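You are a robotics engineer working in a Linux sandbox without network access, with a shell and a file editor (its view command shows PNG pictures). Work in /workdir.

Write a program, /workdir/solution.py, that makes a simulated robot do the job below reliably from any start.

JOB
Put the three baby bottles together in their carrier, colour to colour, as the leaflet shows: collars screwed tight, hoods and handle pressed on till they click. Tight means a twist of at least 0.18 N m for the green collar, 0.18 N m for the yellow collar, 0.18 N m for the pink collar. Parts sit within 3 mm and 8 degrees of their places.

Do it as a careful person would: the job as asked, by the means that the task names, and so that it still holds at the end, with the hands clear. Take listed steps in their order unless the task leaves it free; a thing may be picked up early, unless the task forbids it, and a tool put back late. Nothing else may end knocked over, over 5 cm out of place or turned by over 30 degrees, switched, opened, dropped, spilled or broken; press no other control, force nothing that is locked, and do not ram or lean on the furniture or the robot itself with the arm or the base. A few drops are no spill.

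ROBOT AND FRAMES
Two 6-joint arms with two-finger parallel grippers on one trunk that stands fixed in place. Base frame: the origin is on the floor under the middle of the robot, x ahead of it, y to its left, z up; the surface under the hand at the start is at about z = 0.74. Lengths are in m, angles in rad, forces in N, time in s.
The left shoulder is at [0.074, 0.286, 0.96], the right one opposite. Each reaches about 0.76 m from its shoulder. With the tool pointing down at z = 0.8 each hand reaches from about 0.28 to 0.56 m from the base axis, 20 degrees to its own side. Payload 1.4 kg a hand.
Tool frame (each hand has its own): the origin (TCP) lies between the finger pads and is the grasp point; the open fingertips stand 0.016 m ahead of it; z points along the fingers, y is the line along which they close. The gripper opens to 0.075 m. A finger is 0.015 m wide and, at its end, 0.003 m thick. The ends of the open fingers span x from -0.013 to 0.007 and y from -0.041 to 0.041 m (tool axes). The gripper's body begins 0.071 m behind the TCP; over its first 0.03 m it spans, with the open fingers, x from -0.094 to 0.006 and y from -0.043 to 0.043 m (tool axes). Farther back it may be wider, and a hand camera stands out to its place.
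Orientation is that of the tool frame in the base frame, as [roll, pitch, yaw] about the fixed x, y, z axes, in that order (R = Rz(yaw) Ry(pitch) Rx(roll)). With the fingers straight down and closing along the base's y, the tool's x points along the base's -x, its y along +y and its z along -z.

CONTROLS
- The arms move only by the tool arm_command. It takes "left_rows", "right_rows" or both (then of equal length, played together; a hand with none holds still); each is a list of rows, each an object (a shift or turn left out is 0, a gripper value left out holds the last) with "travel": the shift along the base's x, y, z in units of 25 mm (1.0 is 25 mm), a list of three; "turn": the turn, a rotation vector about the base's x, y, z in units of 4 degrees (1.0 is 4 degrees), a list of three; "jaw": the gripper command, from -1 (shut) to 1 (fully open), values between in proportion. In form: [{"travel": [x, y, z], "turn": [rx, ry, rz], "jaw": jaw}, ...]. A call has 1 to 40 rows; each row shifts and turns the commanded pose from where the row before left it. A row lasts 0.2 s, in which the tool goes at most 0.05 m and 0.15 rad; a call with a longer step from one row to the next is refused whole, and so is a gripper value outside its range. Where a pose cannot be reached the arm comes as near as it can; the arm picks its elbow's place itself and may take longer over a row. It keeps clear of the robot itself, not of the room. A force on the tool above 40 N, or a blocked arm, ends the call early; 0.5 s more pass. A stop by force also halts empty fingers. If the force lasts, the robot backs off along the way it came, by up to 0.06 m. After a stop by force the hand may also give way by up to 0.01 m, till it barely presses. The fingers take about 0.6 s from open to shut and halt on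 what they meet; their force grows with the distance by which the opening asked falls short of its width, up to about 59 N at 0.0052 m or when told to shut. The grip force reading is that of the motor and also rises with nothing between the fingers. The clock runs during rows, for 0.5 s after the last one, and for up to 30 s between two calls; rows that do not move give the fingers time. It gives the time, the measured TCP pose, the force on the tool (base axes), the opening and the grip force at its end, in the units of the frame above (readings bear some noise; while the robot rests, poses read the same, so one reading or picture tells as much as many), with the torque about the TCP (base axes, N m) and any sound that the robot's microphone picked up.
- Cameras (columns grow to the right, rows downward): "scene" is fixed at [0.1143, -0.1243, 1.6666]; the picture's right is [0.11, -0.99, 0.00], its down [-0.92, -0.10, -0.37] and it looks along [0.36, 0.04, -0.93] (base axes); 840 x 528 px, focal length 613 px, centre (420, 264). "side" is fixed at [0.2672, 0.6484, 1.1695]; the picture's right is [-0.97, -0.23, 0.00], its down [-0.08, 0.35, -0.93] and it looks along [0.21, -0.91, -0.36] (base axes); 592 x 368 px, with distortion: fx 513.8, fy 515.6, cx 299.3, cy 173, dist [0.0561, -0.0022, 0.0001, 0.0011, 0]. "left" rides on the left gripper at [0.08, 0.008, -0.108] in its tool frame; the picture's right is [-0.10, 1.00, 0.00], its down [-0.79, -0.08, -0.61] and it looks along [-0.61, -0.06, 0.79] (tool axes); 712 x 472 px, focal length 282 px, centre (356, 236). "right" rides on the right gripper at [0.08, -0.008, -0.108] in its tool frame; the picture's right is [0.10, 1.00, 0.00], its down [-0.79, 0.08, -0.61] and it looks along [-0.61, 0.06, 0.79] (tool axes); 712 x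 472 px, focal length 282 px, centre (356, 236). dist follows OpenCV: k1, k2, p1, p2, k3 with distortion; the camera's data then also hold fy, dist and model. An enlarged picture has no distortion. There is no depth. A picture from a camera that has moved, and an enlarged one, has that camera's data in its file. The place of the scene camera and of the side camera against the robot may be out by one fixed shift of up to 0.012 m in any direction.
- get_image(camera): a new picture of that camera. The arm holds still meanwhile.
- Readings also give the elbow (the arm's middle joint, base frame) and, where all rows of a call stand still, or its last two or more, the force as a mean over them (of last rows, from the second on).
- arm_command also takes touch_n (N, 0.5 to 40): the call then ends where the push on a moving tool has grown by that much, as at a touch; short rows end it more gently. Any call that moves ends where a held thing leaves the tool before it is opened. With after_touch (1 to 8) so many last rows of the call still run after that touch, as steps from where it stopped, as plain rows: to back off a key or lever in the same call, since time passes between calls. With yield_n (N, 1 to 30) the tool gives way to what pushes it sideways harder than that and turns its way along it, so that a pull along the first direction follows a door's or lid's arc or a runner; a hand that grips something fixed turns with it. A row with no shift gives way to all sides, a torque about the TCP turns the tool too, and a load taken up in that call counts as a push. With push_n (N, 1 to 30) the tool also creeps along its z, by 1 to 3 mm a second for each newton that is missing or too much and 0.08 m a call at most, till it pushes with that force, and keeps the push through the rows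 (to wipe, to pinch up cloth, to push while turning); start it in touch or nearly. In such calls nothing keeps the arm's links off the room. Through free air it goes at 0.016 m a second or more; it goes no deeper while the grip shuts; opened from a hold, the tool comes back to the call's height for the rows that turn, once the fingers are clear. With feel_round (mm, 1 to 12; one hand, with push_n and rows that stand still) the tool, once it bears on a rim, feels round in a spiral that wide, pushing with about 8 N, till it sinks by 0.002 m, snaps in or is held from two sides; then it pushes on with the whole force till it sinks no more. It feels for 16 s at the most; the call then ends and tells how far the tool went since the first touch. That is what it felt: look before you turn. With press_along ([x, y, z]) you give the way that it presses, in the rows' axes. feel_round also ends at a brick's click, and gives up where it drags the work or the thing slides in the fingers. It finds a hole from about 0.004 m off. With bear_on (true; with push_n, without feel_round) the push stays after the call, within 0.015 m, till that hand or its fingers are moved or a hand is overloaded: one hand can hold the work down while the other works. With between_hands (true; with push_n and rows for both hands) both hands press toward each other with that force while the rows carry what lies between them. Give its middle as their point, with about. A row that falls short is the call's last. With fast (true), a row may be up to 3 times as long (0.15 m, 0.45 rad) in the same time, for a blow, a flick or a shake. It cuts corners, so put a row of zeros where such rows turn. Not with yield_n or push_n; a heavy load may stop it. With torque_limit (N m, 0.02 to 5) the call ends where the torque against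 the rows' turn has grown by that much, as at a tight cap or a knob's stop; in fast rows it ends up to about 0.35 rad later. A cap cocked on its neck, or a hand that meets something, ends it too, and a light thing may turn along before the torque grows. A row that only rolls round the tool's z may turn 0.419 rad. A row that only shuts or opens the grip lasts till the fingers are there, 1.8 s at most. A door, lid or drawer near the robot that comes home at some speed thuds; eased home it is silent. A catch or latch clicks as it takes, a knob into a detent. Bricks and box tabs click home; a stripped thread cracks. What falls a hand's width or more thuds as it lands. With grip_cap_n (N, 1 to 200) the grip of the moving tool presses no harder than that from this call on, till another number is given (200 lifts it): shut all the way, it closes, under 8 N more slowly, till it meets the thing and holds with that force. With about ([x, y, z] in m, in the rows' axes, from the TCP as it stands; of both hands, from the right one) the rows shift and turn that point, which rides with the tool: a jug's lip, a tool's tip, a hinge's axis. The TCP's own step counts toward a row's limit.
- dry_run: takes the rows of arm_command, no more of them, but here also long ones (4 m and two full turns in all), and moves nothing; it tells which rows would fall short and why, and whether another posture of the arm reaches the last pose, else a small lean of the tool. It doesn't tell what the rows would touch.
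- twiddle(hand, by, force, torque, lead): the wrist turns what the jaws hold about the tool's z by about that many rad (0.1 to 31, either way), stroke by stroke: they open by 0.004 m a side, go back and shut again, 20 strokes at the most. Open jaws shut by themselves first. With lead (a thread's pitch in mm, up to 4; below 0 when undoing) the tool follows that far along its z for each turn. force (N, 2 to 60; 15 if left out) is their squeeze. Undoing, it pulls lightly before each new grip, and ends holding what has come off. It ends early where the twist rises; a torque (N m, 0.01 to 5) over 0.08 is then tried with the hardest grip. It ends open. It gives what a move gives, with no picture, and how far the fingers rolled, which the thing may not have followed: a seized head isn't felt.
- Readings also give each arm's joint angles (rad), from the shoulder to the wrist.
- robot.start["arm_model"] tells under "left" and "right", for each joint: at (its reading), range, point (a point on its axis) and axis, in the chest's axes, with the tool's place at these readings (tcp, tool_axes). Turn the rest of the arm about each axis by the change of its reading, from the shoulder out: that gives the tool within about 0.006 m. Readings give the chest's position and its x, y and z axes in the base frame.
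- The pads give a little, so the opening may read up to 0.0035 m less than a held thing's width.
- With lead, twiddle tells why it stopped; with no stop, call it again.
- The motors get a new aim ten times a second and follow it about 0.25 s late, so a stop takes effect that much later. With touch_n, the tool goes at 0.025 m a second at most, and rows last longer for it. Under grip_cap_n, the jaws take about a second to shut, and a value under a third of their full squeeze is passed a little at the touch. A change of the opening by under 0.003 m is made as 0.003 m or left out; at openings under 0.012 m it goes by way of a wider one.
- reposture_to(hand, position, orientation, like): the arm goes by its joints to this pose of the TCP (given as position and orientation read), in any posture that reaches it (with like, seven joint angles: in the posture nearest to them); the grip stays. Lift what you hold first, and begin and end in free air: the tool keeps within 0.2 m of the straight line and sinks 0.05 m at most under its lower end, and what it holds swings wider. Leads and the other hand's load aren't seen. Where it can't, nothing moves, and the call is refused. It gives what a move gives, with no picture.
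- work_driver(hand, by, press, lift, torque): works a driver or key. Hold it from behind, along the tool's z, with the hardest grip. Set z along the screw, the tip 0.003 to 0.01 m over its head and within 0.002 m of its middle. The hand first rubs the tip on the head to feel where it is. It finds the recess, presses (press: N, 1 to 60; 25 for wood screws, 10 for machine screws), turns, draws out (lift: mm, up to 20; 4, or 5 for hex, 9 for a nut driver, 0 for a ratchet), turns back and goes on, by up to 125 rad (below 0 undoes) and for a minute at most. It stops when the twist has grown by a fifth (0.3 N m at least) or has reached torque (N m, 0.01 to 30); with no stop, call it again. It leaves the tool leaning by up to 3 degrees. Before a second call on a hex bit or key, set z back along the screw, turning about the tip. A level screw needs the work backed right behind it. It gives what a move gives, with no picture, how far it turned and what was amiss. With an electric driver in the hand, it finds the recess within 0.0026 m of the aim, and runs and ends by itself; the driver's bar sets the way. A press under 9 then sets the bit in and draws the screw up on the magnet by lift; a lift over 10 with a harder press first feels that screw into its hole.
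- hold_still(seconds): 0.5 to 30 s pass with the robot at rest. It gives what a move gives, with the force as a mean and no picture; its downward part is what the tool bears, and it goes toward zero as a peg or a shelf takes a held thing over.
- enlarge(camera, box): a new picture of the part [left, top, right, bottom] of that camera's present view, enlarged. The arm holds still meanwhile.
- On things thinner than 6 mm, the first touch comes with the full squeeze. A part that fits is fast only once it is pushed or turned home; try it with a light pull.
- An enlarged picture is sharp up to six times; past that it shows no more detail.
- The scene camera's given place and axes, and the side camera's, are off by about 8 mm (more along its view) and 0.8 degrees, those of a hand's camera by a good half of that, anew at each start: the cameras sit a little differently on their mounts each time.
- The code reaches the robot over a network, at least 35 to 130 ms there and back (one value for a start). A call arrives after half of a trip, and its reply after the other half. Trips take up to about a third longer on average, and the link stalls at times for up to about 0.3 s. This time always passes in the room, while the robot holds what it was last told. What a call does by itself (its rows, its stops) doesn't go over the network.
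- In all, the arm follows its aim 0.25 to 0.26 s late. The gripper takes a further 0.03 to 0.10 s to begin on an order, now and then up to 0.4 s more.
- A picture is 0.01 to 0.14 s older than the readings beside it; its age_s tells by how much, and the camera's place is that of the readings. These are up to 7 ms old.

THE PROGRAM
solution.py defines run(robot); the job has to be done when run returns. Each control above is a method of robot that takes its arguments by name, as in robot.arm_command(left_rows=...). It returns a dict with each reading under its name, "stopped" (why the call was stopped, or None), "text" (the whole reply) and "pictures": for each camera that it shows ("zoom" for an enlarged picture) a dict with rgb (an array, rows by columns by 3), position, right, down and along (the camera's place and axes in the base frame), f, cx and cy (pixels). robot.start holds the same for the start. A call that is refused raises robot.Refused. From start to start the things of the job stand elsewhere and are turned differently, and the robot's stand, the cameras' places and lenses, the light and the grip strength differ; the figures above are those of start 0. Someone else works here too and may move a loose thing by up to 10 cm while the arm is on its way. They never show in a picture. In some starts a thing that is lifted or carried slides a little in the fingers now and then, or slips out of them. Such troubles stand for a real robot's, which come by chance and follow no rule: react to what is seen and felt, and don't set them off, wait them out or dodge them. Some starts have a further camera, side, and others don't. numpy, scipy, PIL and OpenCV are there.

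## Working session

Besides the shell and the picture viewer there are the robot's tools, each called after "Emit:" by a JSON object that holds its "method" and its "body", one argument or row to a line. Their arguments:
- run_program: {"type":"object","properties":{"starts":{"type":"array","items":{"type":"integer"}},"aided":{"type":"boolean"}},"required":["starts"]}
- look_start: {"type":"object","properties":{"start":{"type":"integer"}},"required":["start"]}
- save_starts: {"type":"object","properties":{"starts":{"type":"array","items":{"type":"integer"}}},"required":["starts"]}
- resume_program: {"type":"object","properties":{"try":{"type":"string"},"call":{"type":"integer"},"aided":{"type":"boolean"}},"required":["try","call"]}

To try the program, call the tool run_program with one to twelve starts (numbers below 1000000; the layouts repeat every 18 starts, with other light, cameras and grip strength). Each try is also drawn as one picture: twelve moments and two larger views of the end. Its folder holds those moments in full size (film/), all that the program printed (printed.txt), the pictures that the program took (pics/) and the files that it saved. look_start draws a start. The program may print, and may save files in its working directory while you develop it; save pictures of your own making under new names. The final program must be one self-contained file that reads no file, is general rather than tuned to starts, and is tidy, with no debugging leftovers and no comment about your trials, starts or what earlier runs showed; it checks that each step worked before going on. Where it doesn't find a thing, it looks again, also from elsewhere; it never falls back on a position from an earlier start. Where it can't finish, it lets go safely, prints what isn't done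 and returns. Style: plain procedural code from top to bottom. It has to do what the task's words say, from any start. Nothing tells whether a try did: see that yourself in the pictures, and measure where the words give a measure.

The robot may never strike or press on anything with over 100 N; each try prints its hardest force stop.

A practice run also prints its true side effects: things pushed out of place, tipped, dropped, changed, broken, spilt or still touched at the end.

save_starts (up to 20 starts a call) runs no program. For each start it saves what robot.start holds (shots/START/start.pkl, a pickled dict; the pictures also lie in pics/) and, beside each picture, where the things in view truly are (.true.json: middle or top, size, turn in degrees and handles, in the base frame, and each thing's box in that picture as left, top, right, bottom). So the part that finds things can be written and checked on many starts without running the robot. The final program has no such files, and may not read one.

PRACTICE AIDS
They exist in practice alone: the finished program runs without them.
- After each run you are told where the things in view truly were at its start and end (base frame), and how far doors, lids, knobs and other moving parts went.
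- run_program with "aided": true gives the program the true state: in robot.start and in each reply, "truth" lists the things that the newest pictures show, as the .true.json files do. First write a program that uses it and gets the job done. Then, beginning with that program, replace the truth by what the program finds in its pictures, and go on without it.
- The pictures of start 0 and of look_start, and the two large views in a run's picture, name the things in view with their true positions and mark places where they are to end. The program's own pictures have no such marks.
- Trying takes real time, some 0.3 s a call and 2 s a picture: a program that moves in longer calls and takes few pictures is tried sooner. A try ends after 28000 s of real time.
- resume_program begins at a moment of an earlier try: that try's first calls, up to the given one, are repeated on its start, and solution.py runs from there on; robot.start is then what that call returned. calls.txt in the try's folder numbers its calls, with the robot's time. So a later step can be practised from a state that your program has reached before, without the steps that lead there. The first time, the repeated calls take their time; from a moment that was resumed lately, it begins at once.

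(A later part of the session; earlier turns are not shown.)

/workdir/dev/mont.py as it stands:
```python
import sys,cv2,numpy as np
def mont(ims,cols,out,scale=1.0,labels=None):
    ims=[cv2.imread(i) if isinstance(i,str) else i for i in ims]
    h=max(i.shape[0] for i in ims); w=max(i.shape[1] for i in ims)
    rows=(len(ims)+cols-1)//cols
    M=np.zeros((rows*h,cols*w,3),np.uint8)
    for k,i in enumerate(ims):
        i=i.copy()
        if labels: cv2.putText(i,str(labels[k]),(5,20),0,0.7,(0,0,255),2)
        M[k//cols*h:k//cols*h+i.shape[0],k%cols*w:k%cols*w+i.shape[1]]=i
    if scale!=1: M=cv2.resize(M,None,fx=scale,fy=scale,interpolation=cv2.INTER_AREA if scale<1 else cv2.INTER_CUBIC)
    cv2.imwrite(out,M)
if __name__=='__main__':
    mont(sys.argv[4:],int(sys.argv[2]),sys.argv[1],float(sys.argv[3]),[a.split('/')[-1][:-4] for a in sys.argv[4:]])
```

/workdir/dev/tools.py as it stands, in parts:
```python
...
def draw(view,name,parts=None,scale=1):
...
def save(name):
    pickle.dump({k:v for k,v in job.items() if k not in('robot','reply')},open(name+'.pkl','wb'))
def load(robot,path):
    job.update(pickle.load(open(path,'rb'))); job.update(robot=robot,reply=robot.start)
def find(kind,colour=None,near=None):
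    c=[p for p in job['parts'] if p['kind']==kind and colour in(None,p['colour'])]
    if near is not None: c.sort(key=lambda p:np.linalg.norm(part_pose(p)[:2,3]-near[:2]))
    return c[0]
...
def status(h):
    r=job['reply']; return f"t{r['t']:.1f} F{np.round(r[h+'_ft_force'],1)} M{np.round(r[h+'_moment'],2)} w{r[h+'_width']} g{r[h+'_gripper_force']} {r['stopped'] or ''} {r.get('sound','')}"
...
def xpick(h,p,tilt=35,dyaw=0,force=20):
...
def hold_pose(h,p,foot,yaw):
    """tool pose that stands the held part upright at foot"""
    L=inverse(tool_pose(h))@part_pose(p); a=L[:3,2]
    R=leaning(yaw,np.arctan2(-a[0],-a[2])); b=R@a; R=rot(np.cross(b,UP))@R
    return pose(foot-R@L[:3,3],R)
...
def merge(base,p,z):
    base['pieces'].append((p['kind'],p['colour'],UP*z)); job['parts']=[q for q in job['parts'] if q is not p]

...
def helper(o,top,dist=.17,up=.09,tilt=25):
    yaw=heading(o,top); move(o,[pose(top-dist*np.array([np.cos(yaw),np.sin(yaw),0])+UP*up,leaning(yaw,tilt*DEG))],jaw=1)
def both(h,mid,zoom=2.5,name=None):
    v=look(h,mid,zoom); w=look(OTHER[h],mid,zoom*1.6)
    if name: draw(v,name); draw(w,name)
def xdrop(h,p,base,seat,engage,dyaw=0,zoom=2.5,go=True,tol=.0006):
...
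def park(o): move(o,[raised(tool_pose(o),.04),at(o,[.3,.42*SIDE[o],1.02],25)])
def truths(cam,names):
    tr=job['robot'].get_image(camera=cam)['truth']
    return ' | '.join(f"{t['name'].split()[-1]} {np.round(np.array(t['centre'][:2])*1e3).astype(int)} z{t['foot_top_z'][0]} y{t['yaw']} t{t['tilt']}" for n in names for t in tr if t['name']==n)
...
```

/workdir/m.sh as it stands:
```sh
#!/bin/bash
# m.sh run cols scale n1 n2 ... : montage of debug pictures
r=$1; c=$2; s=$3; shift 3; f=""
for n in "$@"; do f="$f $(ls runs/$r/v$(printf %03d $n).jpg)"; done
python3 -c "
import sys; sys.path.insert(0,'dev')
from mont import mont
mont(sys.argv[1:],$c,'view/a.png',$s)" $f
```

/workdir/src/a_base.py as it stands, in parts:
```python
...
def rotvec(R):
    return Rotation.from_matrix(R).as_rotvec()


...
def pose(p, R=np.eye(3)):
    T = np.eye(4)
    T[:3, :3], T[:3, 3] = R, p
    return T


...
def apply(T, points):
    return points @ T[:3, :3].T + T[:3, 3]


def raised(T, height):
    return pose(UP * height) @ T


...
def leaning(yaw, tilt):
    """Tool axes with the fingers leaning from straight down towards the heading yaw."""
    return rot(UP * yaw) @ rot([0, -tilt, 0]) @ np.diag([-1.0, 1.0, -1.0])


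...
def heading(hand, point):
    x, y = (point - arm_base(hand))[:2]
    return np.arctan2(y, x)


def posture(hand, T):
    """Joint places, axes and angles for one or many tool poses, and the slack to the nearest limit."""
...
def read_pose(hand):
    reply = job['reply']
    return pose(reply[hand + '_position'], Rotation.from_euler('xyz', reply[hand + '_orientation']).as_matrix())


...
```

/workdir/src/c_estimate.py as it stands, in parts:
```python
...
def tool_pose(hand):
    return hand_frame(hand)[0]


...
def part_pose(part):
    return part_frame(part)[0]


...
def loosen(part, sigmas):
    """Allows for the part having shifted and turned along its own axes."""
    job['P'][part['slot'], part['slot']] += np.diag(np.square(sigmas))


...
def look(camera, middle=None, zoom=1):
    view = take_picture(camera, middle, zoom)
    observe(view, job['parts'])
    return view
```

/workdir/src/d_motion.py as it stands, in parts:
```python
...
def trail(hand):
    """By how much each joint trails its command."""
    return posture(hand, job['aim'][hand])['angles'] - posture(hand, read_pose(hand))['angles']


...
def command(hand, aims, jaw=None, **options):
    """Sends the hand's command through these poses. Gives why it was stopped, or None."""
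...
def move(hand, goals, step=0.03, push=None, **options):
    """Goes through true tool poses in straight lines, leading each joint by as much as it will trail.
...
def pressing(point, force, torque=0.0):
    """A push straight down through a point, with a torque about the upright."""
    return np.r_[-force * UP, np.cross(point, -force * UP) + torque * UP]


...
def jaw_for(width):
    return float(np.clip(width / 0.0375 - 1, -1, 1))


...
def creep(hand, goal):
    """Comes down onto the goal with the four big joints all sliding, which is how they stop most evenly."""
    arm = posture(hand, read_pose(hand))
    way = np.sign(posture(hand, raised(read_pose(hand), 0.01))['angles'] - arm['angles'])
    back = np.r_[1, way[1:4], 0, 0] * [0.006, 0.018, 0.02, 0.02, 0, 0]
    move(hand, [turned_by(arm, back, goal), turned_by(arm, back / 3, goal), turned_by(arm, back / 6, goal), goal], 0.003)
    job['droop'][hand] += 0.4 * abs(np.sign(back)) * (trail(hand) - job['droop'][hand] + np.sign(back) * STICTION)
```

View /workdir/view/a.png

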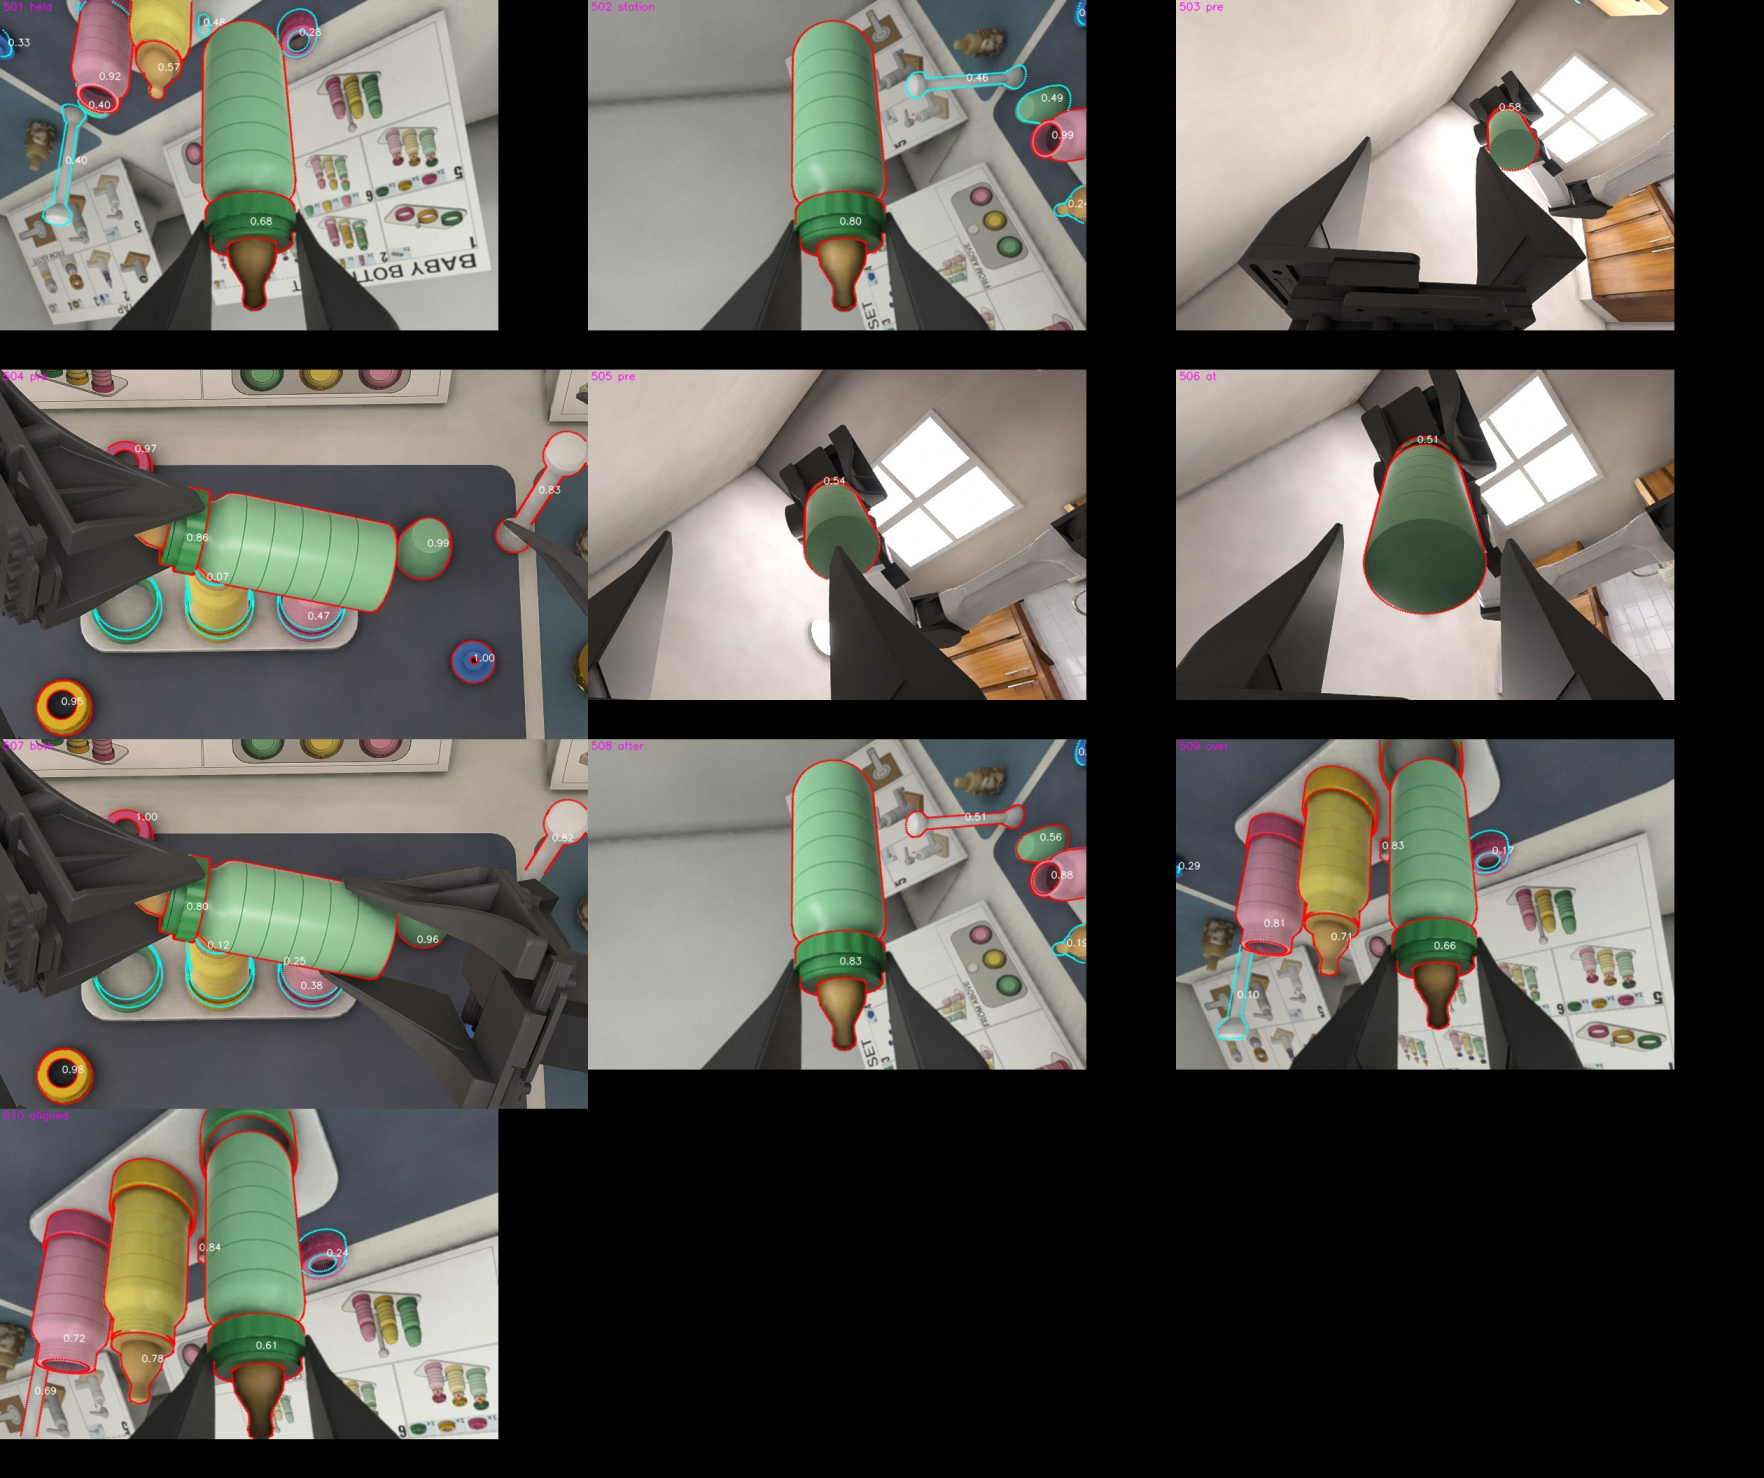

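```bash
cd /workdir; grep -n " 559\.\| 560\." runs/030_start14/calls.txt; cat > solution.py <<'E'
import sys; sys.path.insert(0,'/workdir/dev')
from tools import *
def run(robot):
    load(robot,'/workdir/runs/030_start14/s7.pkl'); job['n']=600
    h='left'; o='right'; b=find('bottle','green'); names=['green collar','green baby bottle']
    q={x:posture(x,read_pose(x))['angles'] for x in HANDS}; R0={x:read_pose(x) for x in HANDS}; ax=part_pose(b)[:3,2]
    print(truths('scene',names))
    for k in range(26):
        command(o,[job['aim'][o]@pose(np.zeros(3),rot(UP*(.008 if k<12 else .015)))]); r=job['reply']
        print(k,'lag %.3f'%trail(o)[5],'Mz %.2f'%(np.array(r[o+'_moment'])@read_pose(o)[:3,2]),'Ml %.2f'%(np.array(r[h+'_moment'])@ax),*[np.round((posture(x,read_pose(x))['angles']-q[x])*1e3).astype(int) for x in HANDS],*['%.1f'%(rotvec(read_pose(x)[:3,:3]@R0[x][:3,:3].T)@ax/DEG) for x in HANDS],r.get('sound',''),r['stopped'],truths('scene',names) if k%4==3 else '')
E
```

```text
590:590 559.7 s arm_command
591:591 559.7 s enlarge
```

Emit:
{"method": "resume_program", "body": {
  "try": "030_start14",
  "call": 591,
  "aided": true
}}

```text
start 14: the program ran to its end; ended at 580 s after 33 calls; force stops 0; side effects: bb bottle green is still touched; bb collar green is still touched; picture: runs/031_start14/film.png
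truly, at the start (base frame, m): bottle carrier middle [0.482, 0.045, 0.753], turned -90.0 degrees; green baby bottle middle [0.507, 0.219, 0.796], turned -77.0 degrees; vent insert middle [0.314, 0.021, 0.749], turned 17.0 degrees; bottle teat middle [0.299, 0.11, 0.758], turned 38.0 degrees; yellow baby bottle middle [0.42, 0.273, 0.796], turned -113.0 degrees; vent insert middle [0.217, 0.057, 0.749], turned 160.0 degrees; bottle teat middle [0.285, 0.287, 0.758], turned 87.0 degrees; pink baby bottle middle [0.295, 0.196, 0.796], turned -144.0 degrees; vent insert middle [0.414, -0.161, 0.749], turned -56.0 degrees; bottle teat middle [0.38, 0.104, 0.758], turned 17.0 degrees; green collar middle [0.366, -0.057, 0.749], turned 76.0 degrees; green hood middle [0.51, -0.124, 0.763], turned 103.0 degrees; yellow collar middle [0.376, 0.173, 0.749], turned 90.0 degrees; yellow hood middle [0.306, -0.174, 0.763], turned 180.0 degrees; pink collar middle [0.584, 0.127, 0.749], turned 86.0 degrees; pink hood middle [0.279, -0.042, 0.763], turned -74.0 degrees
truly, at the end (base frame, m): bottle carrier middle [0.477, 0.047, 0.753], turned -89.0 degrees; green baby bottle middle [0.39, 0.005, 1.09], turned -2.0 degrees; bottle teat middle [0.458, 0.046, 0.877], turned 45.0 degrees; yellow baby bottle middle [0.458, 0.046, 0.803], turned -130.0 degrees; vent insert middle [0.217, 0.057, 0.749], turned 160.0 degrees; bottle teat middle [0.285, 0.287, 0.758], turned 87.0 degrees; pink baby bottle middle [0.458, -0.03, 0.803], turned -134.0 degrees; vent insert middle [0.414, -0.161, 0.749], turned -56.0 degrees; bottle teat middle [0.399, 0.08, 1.103], turned 147.0 degrees; green collar middle [0.397, 0.059, 1.1], turned 136.0 degrees; green hood middle [0.51, -0.124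, 0.763], turned 103.0 degrees; yellow collar middle [0.376, 0.173, 0.749], turned 90.0 degrees; yellow hood middle [0.306, -0.174, 0.763], turned 180.0 degrees; pink collar middle [0.584, 0.127, 0.749], turned 86.0 degrees; pink hood middle [0.279, -0.042, 0.763], turned -74.0 degrees; carrier handle middle [0.527, -0.202, 0.828], turned -128.0 degrees
lar [398  57] z1.073 y117.0 t78 | bottle [391   3] z1.046 y-2.0 t78
4 lag 0.044 Mz -0.43 Ml 0.11 [ 1  0 -1  1 -1  1] [-1  2 -2  0  0  4] 0.0 0.2  None 
5 lag 0.045 Mz -0.37 Ml 0.11 [ 1  0  0  0 -1 -7] [-3  2 -6  0  6 12] 0.3 0.5  None 
6 lag 0.052 Mz -0.48 Ml 0.18 [ 1 -1  0  0 -1 -7] [-3  3 -6 -3  6 15] 0.3 0.5  None 
7 lag 0.051 Mz -0.43 Ml 0.21 [  2   0   1   3  -2 -11] [-3  3 -6 -3  7 24] 0.7 1.1  None collar [397  57] z1.073 y120.0 t78 | bottle [391   4] z1.046 y-2.0 t78
8 lag 0.059 Mz -0.46 Ml 0.27 [  2   0   1   3  -2 -11] [-2  3 -5 -2  5 25] 0.7 1.2  None 
9 lag 0.044 Mz -0.45 Ml 0.33 [  2  -1   1   8  -1 -20] [ -6  13 -14 -16  15  49] 1.4 1.9  None 
10 lag 0.053 Mz -0.57 Ml 0.30 [  2  -1   1   8  -1 -20] [ -6  13 -14 -16  15  49] 1.4 1.9  None 
11 lag 0.054 Mz -0.49 Ml 0.30 [  2  -1   0  12  -2 -22] [ -6  12 -14 -16  14  57] 1.7 2.3  None collar [397  57] z1.072 y124.0 t78 | bottle [391   4] z1.046 y-2.0 t78
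12 lag 0.061 Mz -0.56 Ml 0.37 [  3  -1   2  12  -2 -26] [ -4  14 -16 -16  14  66] 2.0 2.8  None 
13 lag 0.067 Mz -0.58 Ml 0.41 [  2  -2   1  15  -1 -32] [ -7  14 -19 -16  18  76] 2.4 3.2  None 
14 lag 0.071 Mz -0.65 Ml 0.43 [  3  -1   2  15  -3 -38] [ -9  14 -21 -15  20  88] 2.7 3.8  None 
15 lag 0.075 Mz -0.79 Ml 0.51 [  3  -1   1  19  -3 -38] [ -9  14 -22 -17  22 101] 2.9 4.4  None collar [397  58] z1.072 y129.0 t79 | bottle [390   4] z1.047 y-2.0 t79
16 lag 0.068 Mz -0.68 Ml 0.48 [  4  -2   3  18  -5 -42] [ -8  14 -24 -14  21 124] 3.1 5.8  None 
17 lag 0.058 Mz -0.58 Ml 0.51 [  4  -1   2  19  -6 -43] [ -8  14 -28 -15  23 150] 3.2 7.0  None 
18 lag 0.065 Mz -0.70 Ml 0.61 [  7  -1   2  18  -5 -47] [-11  20 -36 -17  26 159] 3.4 7.3  None 
19 lag 0.073 Mz -0.78 Ml 0.57 [  5  -2   3  17  -5 -54] [-11  21 -41 -15  30 167] 3.6 7.7  None collar [397  58] z1.072 y132.0 t79 | bottle [391   5] z1.048 y-2.0 t79
20 lag 0.088 Mz -0.78 Ml 0.58 [  5  -2   4  17  -5 -54] [-12  22 -41 -17  31 168] 3.6 7.7  None 
21 lag 0.088 Mz -0.77 Ml 0.61 [  5  -2   1  22  -5 -54] [-15  23 -44 -17  35 184] 3.8 8.4  None 
22 lag 0.088 Mz -0.81 Ml 0.58 [  5  -2   3  20  -5 -59] [-14  22 -45 -19  34 201] 4.1 9.2  None 
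23 lag 0.090 Mz -0.86 Ml 0.64 [  5  -2   3  20  -6 -62] [-16  22 -47 -18  34 214] 4.2 9.9  None collar [397  59] z1.072 y134.0 t80 | bottle [390   5] z1.048 y-2.0 t80
24 lag 0.096 Mz -0.89 Ml 0.65 [  5  -3   3  23  -4 -64] [-16  21 -48 -14  32 225] 4.5 10.6  None 
25 lag 0.098 Mz -0.90 Ml 0.68 [  5  -3   5  20  -6 -70] [-15  22 -48 -20  33 239] 4.7 11.2  None
```

```bash
cd /workdir; cat > solution.py <<'E'
import sys; sys.path.insert(0,'/workdir/dev')
from tools import *
def press_top(h,o,p,top,names,tilt=30):
    yaw=heading(h,top()); R=leaning(yaw,tilt*DEG)
    g=lambda d: pose(top()+UP*d-R@[.0065,0,.0165],R)
    move(h,[raised(tool_pose(h),.06)]); move(h,[g(.02)],jaw=jaw_for(.0)); both(h,top(),2); creep(h,g(.002)); both(h,top(),2,'top')
    G=g(0); pt=top()
    for F in (3,6,9,12,15,18,21,24,27):
        move(h,[G],push=pressing(pt,F)); r=job['reply']
        print(F,status(h),(tool_pose(h)-G)[:3,3]*1e3,truths(o,names),[l for l in r['text'].splitlines() if 'ound' in l or 'lick' in l],[k for k in r if 'ound' in k or 'ear' in k])
        if 'lick' in r['text']: print(r['text']); break
    both(h,top(),2,'pressed'); move(h,[G]); move(h,[g(.03)],.01); print(truths(o,names))
def run(robot):
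    load(robot,'/workdir/runs/025_start14/s6_5.pkl'); job['n']=700
    h='left'; b=find('bottle','green'); c=find('collar','green'); names=['green hood','green collar','green baby bottle']
    o='right'; car=find('carrier'); p=find('hood','green')
    for q in (c,b,car): loosen(q,[.002,.002,0,0,0,.01*(q is car)])
    both(h,part_pose(c)[:3,3],1.5); merge(b,c,.1015)
    move(h,[raised(tool_pose(h),.08)]); park(o)
    xpick(h,p,40,0,15)
    seat=lambda: apply(part_pose(b),UP*.1115)
    move(h,[raised(tool_pose(h),.2)]); move(h,[hold_pose(h,p,seat()+UP*.06,heading(h,seat()))]); helper(o,seat()); both(h,seat()+UP*.02,1.5,'over')
    g=xdrop(h,p,b,seat,.008,go=False); save('s9'); print('saved',job['reply']['t'])
    press_top(h,o,p,lambda:apply(part_pose(p),UP*.0447),names)
    move(h,[raised(tool_pose(h),.06)]); park(h)
    h,o=o,h; p=find('handle'); names=['carrier handle','bottle carrier']
    xpick(h,p,40,0,25)
    seat=lambda: apply(part_pose(car),PEG_AT)
    move(h,[raised(tool_pose(h),.17)]); move(h,[hold_pose(h,p,seat()+UP*.16,heading(h,seat()))]); move(h,[hold_pose(h,p,seat()+UP*.04,heading(h,seat()))]); save('s10'); print('saved',job['reply']['t'])
    draw(look(h),'over'); draw(look('scene',seat()+UP*.05,3),'over'); draw(look(o),'over'); print(truths('scene',names))
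E
```

```text
(no output)
```

Emit:
{"method": "resume_program", "body": {
  "try": "025_start14",
  "call": 567,
  "aided": true
}}

```text
start 14: the program ran to its end; ended at 620 s after 92 calls; force stops 0; side effects: bb handle is still touched; picture: runs/032_start14/film.png
truly, at the start (base frame, m): bottle carrier middle [0.482, 0.045, 0.753], turned -90.0 degrees; green baby bottle middle [0.507, 0.219, 0.796], turned -77.0 degrees; vent insert middle [0.314, 0.021, 0.749], turned 17.0 degrees; bottle teat middle [0.299, 0.11, 0.758], turned 38.0 degrees; yellow baby bottle middle [0.42, 0.273, 0.796], turned -113.0 degrees; vent insert middle [0.217, 0.057, 0.749], turned 160.0 degrees; bottle teat middle [0.285, 0.287, 0.758], turned 87.0 degrees; pink baby bottle middle [0.295, 0.196, 0.796], turned -144.0 degrees; vent insert middle [0.414, -0.161, 0.749], turned -56.0 degrees; bottle teat middle [0.38, 0.104, 0.758], turned 17.0 degrees; green collar middle [0.366, -0.057, 0.749], turned 76.0 degrees; green hood middle [0.51, -0.124, 0.763], turned 103.0 degrees; yellow collar middle [0.376, 0.173, 0.749], turned 90.0 degrees; yellow hood middle [0.306, -0.174, 0.763], turned 180.0 degrees; pink collar middle [0.584, 0.127, 0.749], turned 86.0 degrees; pink hood middle [0.279, -0.042, 0.763], turned -74.0 degrees
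truly, at the end (base frame, m): bottle carrier middle [0.478, 0.047, 0.753], turned -90.0 degrees; green baby bottle middle [0.457, 0.123, 0.803], turned -16.0 degrees; bottle teat middle [0.458, 0.046, 0.877], turned 44.0 degrees; yellow baby bottle middle [0.459, 0.046, 0.803], turned -130.0 degrees; vent insert middle [0.217, 0.057, 0.749], turned 160.0 degrees; bottle teat middle [0.285, 0.287, 0.758], turned 87.0 degrees; pink baby bottle middle [0.459, -0.03, 0.803], turned -135.0 degrees; vent insert middle [0.414, -0.161, 0.749], turned -56.0 degrees; bottle teat middle [0.457, 0.123, 0.879], turned 66.0 degrees; green collar middle [0.457, 0.123, 0.858], turned 60.0 degrees; green hood middle [0.457, 0.123, 0.882], turned 123.0 degrees; yellow collar middle [0.376, 0.173, 0.749], turned 90.0 degrees; yellow hood middle [0.306, -0.174, 0.763], turned 180.0 degrees; pink collar middle [0.584, 0.127, 0.749], turned 86.0 degrees; pink hood middle [0.279, -0.042, 0.763], turned -74.0 degrees; carrier handle middle [0.516, 0.044, 0.868], turned -102.0 degrees
.04 -0.02] 0.47 0.65
  off [-0.16 -0.31  0.92] [ 0.11 -0.03] 0.52 0.67
dropped [-1.31  0.31 -0.27] green hood [460.1 122.7 858.5] tilt [ 3.6 -2.6] fit 0.24/130 {'name': 'green hood', 'centre': [0.458, 0.123, 0.883], 'yaw': 123.0, 'tilt': 0, 'foot_top_z': [0.86, 0.905]}
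saved 580.0
3 t587.7 F[ 4.2 -2.   6.7] M[0.1  0.06 0.02] w0.0 g11.7   [ 3.58 -1.61  2.87] hood [460 122] z0.859 y123.0 t3 | collar [459 122] z0.848 y60.0 t1 | bottle [458 122] z0.747 y-16.0 t1 [] []
6 t588.5 F[ 3.8 -1.1 11.1] M[0.04 0.08 0.01] w0.0 g12.0   [ 2.4  -1.35  1.08] hood [459 122] z0.858 y123.0 t2 | collar [458 122] z0.848 y60.0 t0 | bottle [458 122] z0.747 y-16.0 t0 [] []
9 t589.3 F[ 3.9 -2.8 11.4] M[0.11 0.05 0.  ] w0.0 g11.9   [-0.01 -0.06  0.57] hood [458 123] z0.859 y123.0 t0 | collar [458 123] z0.849 y60.0 t0 | bottle [458 123] z0.747 y-16.0 t0 [] ['heard']
12 t590.1 F[ 1.6 -1.5 13.1] M[0.06 0.02 0.  ] w0.0 g12.0   [-0.87  0.18 -0.28] hood [458 123] z0.859 y123.0 t0 | collar [458 123] z0.849 y60.0 t0 | bottle [458 123] z0.747 y-16.0 t0 [] []
15 t591.0 F[-2.5  0.  15.3] M[ 0.06 -0.06 -0.03] w0.0 g11.4   [-1.33  0.17 -1.61] hood [458 122] z0.859 y123.0 t0 | collar [458 123] z0.849 y60.0 t0 | bottle [458 123] z0.747 y-16.0 t0 [] []
18 t591.8 F[ 1.7 -2.4 18.3] M[ 0.08  0.01 -0.03] w0.0 g11.4   [-2.57  0.75 -2.18] hood [458 123] z0.859 y123.0 t0 | collar [458 123] z0.849 y60.0 t0 | bottle [458 123] z0.747 y-16.0 t0 [] []
21 t592.6 F[-3.3  1.4 17.6] M[-0.03 -0.17 -0.07] w0.0 g11.5   [-2.81  0.58 -2.57] hood [458 123] z0.859 y123.0 t0 | collar [458 123] z0.849 y60.0 t0 | bottle [458 123] z0.747 y-16.0 t0 [] []
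24 t593.4 F[-3.3 -0.1 20.3] M[ 0.06 -0.17  0.03] w0.0 g11.6   [-3.61  2.24 -4.56] hood [458 123] z0.859 y123.0 t0 | collar [458 123] z0.849 y60.0 t0 | bottle [458 123] z0.747 y-16.0 t0 [] []
27 t594.2 F[ 0.1 -2.  20.8] M[ 0.07 -0.21 -0.04] w0.0 g11.7   [-4.76  2.79 -6.03] hood [458 123] z0.859 y123.0 t0 | collar [458 123] z0.849 y60.0 t0 | bottle [458 123] z0.747 y-16.0 t0 [] []
hood [457 123] z0.859 y123.0 t0 | collar [457 123] z0.849 y60.0 t0 | bottle [457 123] z0.747 y-16.0 t0
grasp miss [-0.27  0.24  0.11] t610.2 F[-3.9  1.3  1.3] M[-0.04  0.06 -0.03] w0.0481 g0.1  
shut t612.1 F[-0.4  0.   1.7] M[-0.01  0.05 -0.02] w0.0248 g23.1  
held white handle [ 527.7 -203.5  761.5] tilt [1.  0.4] fit 0.67/256 in tool [ 74.14  -0.41 101.34] t613.3 F[ 0.2  1.1 -2.7] M[-0.01 -0.14 -0.04] w0.0248 g23.4  
saved 618.9
handle [516  44] z0.781 y-102.0 t0 | carrier [478  47] z0.74 y-90.0 t0
```

```bash
cd /workdir; head -20 runs/032_start14/printed.txt; ls runs/032_start14/ | tr '\n' ' '; ./m.sh 032_start14 3 0.75 706 707 708 709 711 713 716 717 718
```

```text
SHORT ["left hand out of reach, approached as far as the arm can: row 10 (row 10: the arm can't take that pose from this posture; short by 0.01 m and 0.017 rad)"]
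grasp miss [-0.38  1.33  0.17] t543.9 F[-3.1  1.9  0.9] M[0.04 0.03 0.09] w0.0635 g0.0  
shut t546.1 F[-2.3  2.5  1.7] M[-0.01  0.01  0.08] w0.0423 g14.0  
held green hood [ 508.3 -123.   755.8] tilt [ 1.3 -0.8] fit 0.55/138 in tool [ 7.35  1.01 17.79] t547.2 F[ 4.6 -4.5 -1.6] M[ 0.04 -0.01  0.08] w0.0419 g11.8  
SHORT ['left hand out of reach, approached as far as the arm can: row 7 (row 7: the arm is stretched; short by 0.009 m and 0.0 rad)']
  off [1.71 3.37 9.27] [-1.66  0.24] 0.59 0.65
  off [-1.7  -0.4   0.14] [-0.23  0.02] 0.44 0.66
  off [-0.35  0.99 -0.71] [-0.05  0.1 ] 0.45 0.63
  off [-0.94  0.81  0.65] [0.05 0.05] 0.51 0.66
  off [-0.69  0.37  0.32] [ 0.04 -0.02] 0.47 0.65
  off [-0.16 -0.31  0.92] [ 0.11 -0.03] 0.52 0.67
dropped [-1.31  0.31 -0.27] green hood [460.1 122.7 858.5] tilt [ 3.6 -2.6] fit 0.24/130 {'name': 'green hood', 'centre': [0.458, 0.123, 0.883], 'yaw': 123.0, 'tilt': 0, 'foot_top_z': [0.86, 0.905]}
saved 580.0
3 t587.7 F[ 4.2 -2.   6.7] M[0.1  0.06 0.02] w0.0 g11.7   [ 3.58 -1.61  2.87] hood [460 122] z0.859 y123.0 t3 | collar [459 122] z0.848 y60.0 t1 | bottle [458 122] z0.747 y-16.0 t1 [] []
6 t588.5 F[ 3.8 -1.1 11.1] M[0.04 0.08 0.01] w0.0 g12.0   [ 2.4  -1.35  1.08] hood [459 122] z0.858 y123.0 t2 | collar [458 122] z0.848 y60.0 t0 | bottle [458 122] z0.747 y-16.0 t0 [] []
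9 t589.3 F[ 3.9 -2.8 11.4] M[0.11 0.05 0.  ] w0.0 g11.9   [-0.01 -0.06  0.57] hood [458 123] z0.859 y123.0 t0 | collar [458 123] z0.849 y60.0 t0 | bottle [458 123] z0.747 y-16.0 t0 [] ['heard']
12 t590.1 F[ 1.6 -1.5 13.1] M[0.06 0.02 0.  ] w0.0 g12.0   [-0.87  0.18 -0.28] hood [458 123] z0.859 y123.0 t0 | collar [458 123] z0.849 y60.0 t0 | bottle [458 123] z0.747 y-16.0 t0 [] []
15 t591.0 F[-2.5  0.  15.3] M[ 0.06 -0.06 -0.03] w0.0 g11.4   [-1.33  0.17 -1.61] hood [458 122] z0.859 y123.0 t0 | collar [458 123] z0.849 y60.0 t0 | bottle [458 123] z0.747 y-16.0 t0 [] []
18 t591.8 F[ 1.7 -2.4 18.3] M[ 0.08  0.01 -0.03] w0.0 g11.4   [-2.57  0.75 -2.18] hood [458 123] z0.859 y123.0 t0 | collar [458 123] z0.849 y60.0 t0 | bottle [458 123] z0.747 y-16.0 t0 [] []
21 t592.6 F[-3.3  1.4 17.6] M[-0.03 -0.17 -0.07] w0.0 g11.5   [-2.81  0.58 -2.57] hood [458 123] z0.859 y123.0 t0 | collar [458 123] z0.849 y60.0 t0 | bottle [458 123] z0.747 y-16.0 t0 [] []
calls.txt film film.png k_702.pkl k_703.pkl k_704.pkl k_705.pkl k_706.pkl k_707.pkl k_708.pkl k_709.pkl k_710.pkl k_711.pkl k_712.pkl k_713.pkl k_715.pkl k_716.pkl pics printed.txt s10.pkl s9.pkl solution.py v701.jpg v702.jpg v703.jpg v704.jpg v705.jpg v706.jpg v707.jpg v708.jpg v709.jpg v710.jpg v711.jpg v712.jpg v713.jpg v714.jpg v715.jpg v716.jpg v717.jpg v718.jpg v719.jpg 
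```

View /workdir/view/a.png

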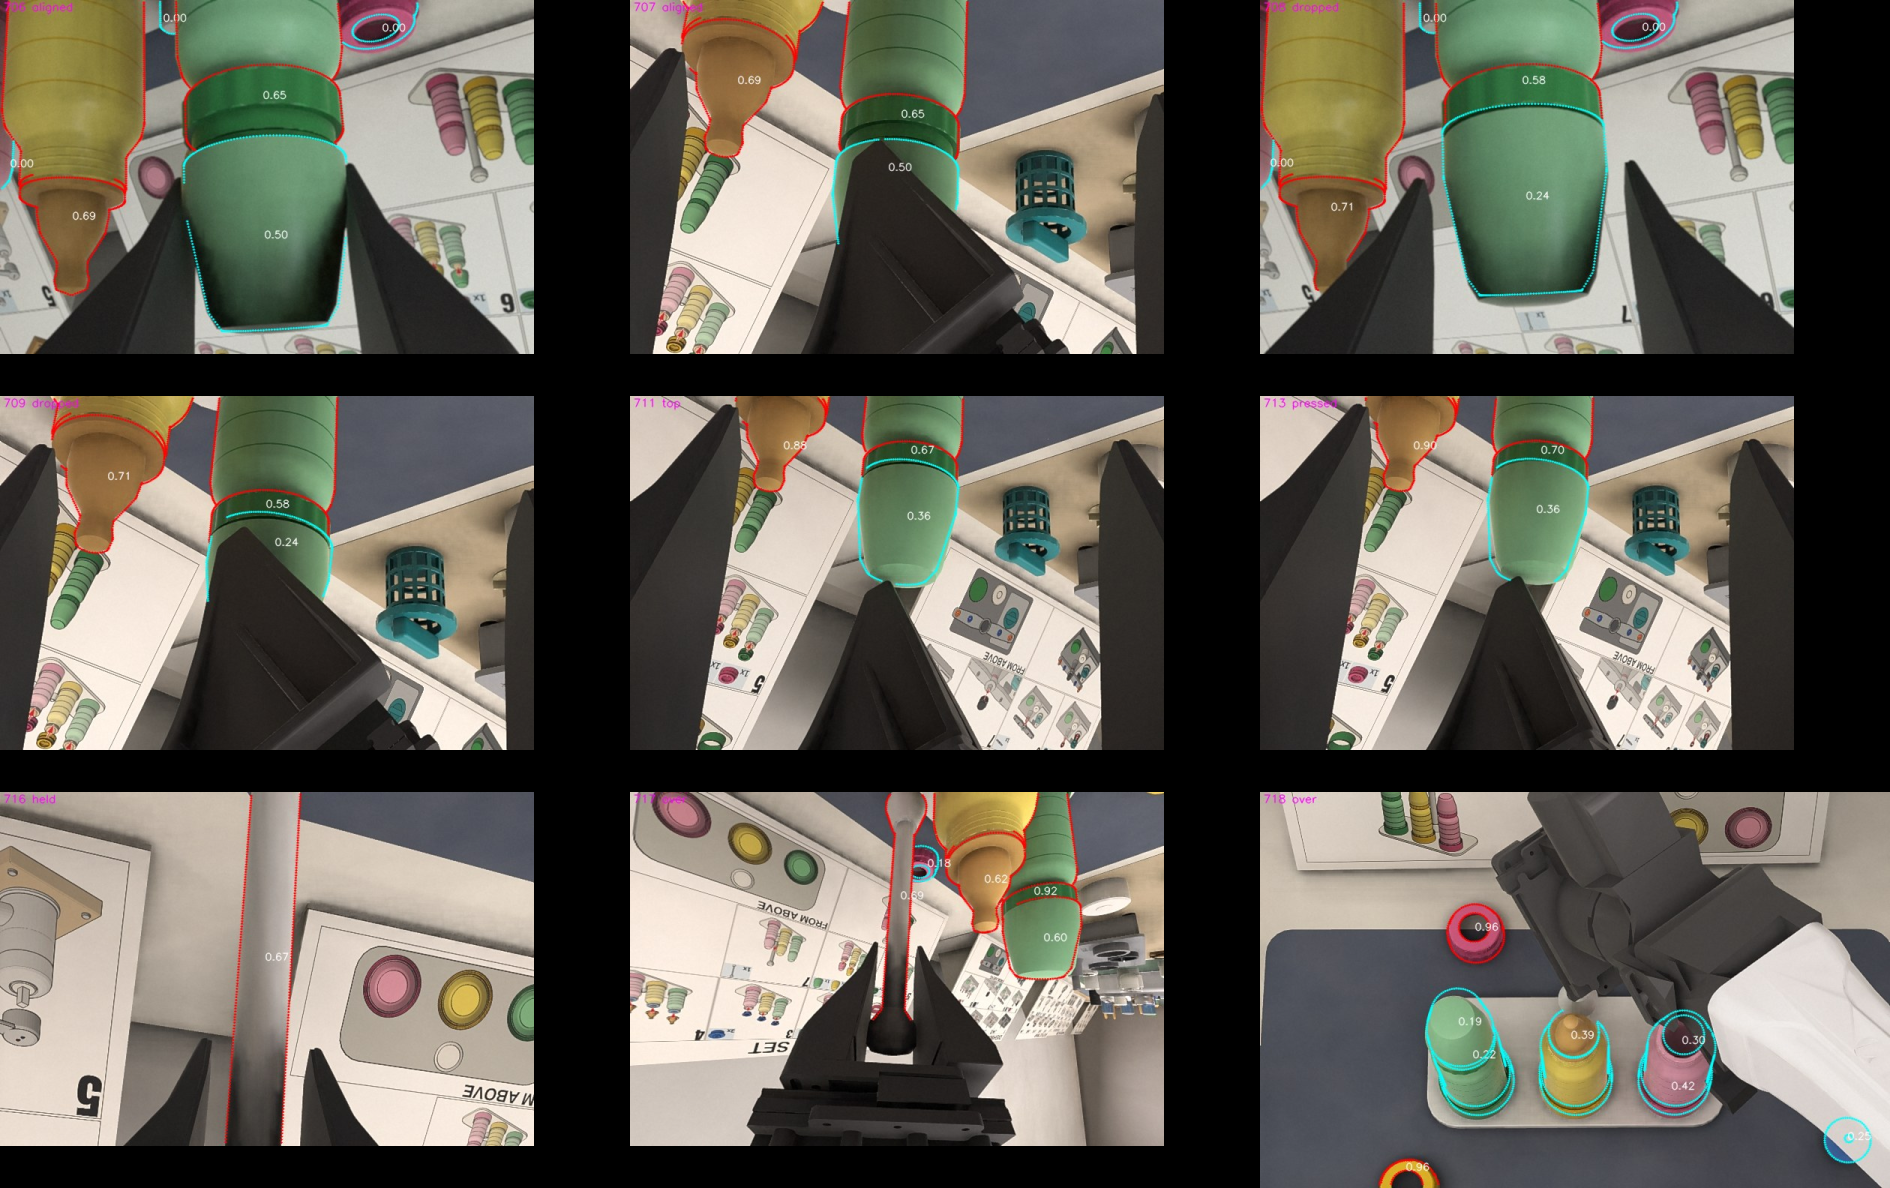

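```bash
cd /workdir; cat dev/mont.py dev/rect.py dev/prof.py; ls shots/3/pics; python3 -c "
import sys; sys.path.insert(0,'dev')
from mont import mont
mont([f'shots/{n}/pics/000_scene.png' for n in (1,2,3,5,6,9,10,12,13)],3,'view/a.png',.76)"
```

```text
import sys,cv2,numpy as np
def mont(ims,cols,out,scale=1.0,labels=None):
    ims=[cv2.imread(i) if isinstance(i,str) else i for i in ims]
    h=max(i.shape[0] for i in ims); w=max(i.shape[1] for i in ims)
    rows=(len(ims)+cols-1)//cols
    M=np.zeros((rows*h,cols*w,3),np.uint8)
    for k,i in enumerate(ims):
        i=i.copy()
        if labels: cv2.putText(i,str(labels[k]),(5,20),0,0.7,(0,0,255),2)
        M[k//cols*h:k//cols*h+i.shape[0],k%cols*w:k%cols*w+i.shape[1]]=i
    if scale!=1: M=cv2.resize(M,None,fx=scale,fy=scale,interpolation=cv2.INTER_AREA if scale<1 else cv2.INTER_CUBIC)
    cv2.imwrite(out,M)
if __name__=='__main__':
    mont(sys.argv[4:],int(sys.argv[2]),sys.argv[1],float(sys.argv[3]),[a.split('/')[-1][:-4] for a in sys.argv[4:]])
import pickle,sys,cv2,numpy as np
sys.path.insert(0,'/workdir/dev')
from mont import *
def proj(p,X):
    d=X-p['position']; z=d@p['along']
    return np.stack([p['cx']+p['f']*(d@p['right'])/z,p['cy']+p['f']*(d@p['down'])/z],-1)
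def rect(p,c,w,z0,z1,s):
    c=np.array([c[0],c[1],0.74]); v=c-p['position']; v[2]=0; v/=np.linalg.norm(v); u=np.array([v[1],-v[0],0])
    a=np.arange(-w,w,1/s); b=np.arange(z1,z0,-1/s)
    X=c+a[None,:,None]*u*1e-3+b[:,None,None]*np.array([0,0,1e-3])
    m=proj(p,X).astype(np.float32)
    im=cv2.remap(p['rgb'][:,:,::-1].copy(),m[...,0],m[...,1],cv2.INTER_CUBIC)
    o=im.copy()
    for k in range(-w//5*5,w,5):
        cv2.line(o,(int((k+w)*s),0),(int((k+w)*s),9999),(255,255,255),1)
    for k in range(z0//5*5,z1,5):
        cv2.line(o,(0,int((z1-k)*s)),(9999,int((z1-k)*s)),(255,255,255),1)
    im=cv2.addWeighted(im,.7,o,.3,0)
    for k in range(-w//10*10,w,10): cv2.putText(im,str(k),(int((k+w)*s),12),0,.45,(0,0,255),1)
    for k in range(z0//10*10,z1,10): cv2.putText(im,str(k),(0,int((z1-k)*s)),0,.45,(0,0,255),1)
    el=np.degrees(np.arctan2(p['position'][2]-.76,np.linalg.norm((c-p['position'])[:2])))
    cv2.putText(im,f'el {el:.0f}',(40,40),0,.6,(0,0,255),2)
    return im
if __name__=='__main__':
    o=pickle.load(open('runs/004_start8/z.pkl','rb')); K=list(o)
    mont([rect(o[K[i]],K[i][1],40,-20,60,10) for i in (5,6,9,12)],2,'view/a.png')
    mont([rect(o[K[4]],K[4][1],45,-20,130,8),rect(o[K[15]],(0.295,-0.298),45,-20,200,6)],2,'view/b.png')
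from tools import *
from mont import mont
import glob,os
def show(path,fit=True):
    v=unkeep(path); nm=os.path.basename(path)[2:-4]
    im=np.ascontiguousarray((v['rgb'][:,:,::-1]**.7*255).astype(np.uint8))
    fr=all_frames(); v['T']=camera_frame(v['camera'],fr)[0]; pcs=solids(fr)
    for p in job['parts']:
        T=part_frame(p,fr)[0]
        for c,e in visible_edges(v,p,fr,pcs):
            for u in project(v,apply(T,e['points']))[0]: cv2.circle(im,tuple(int(t) for t in u*8),5,(0,0,255),-1,cv2.LINE_AA,3)
    cv2.putText(im,nm,(4,14),0,.5,(255,0,255),1,cv2.LINE_AA)
    return im
if __name__=='__main__':
    mont([show(f'/workdir/runs/{sys.argv[1]}/k_{n}.pkl') for n in sys.argv[2:]],3,'/workdir/view/a.png',.9)
000_left.json
000_left.png
000_left.true.json
000_right.json
000_right.png
000_right.true.json
000_scene.json
000_scene.png
000_scene.true.json
000_side.json
000_side.png
000_side.true.json
```

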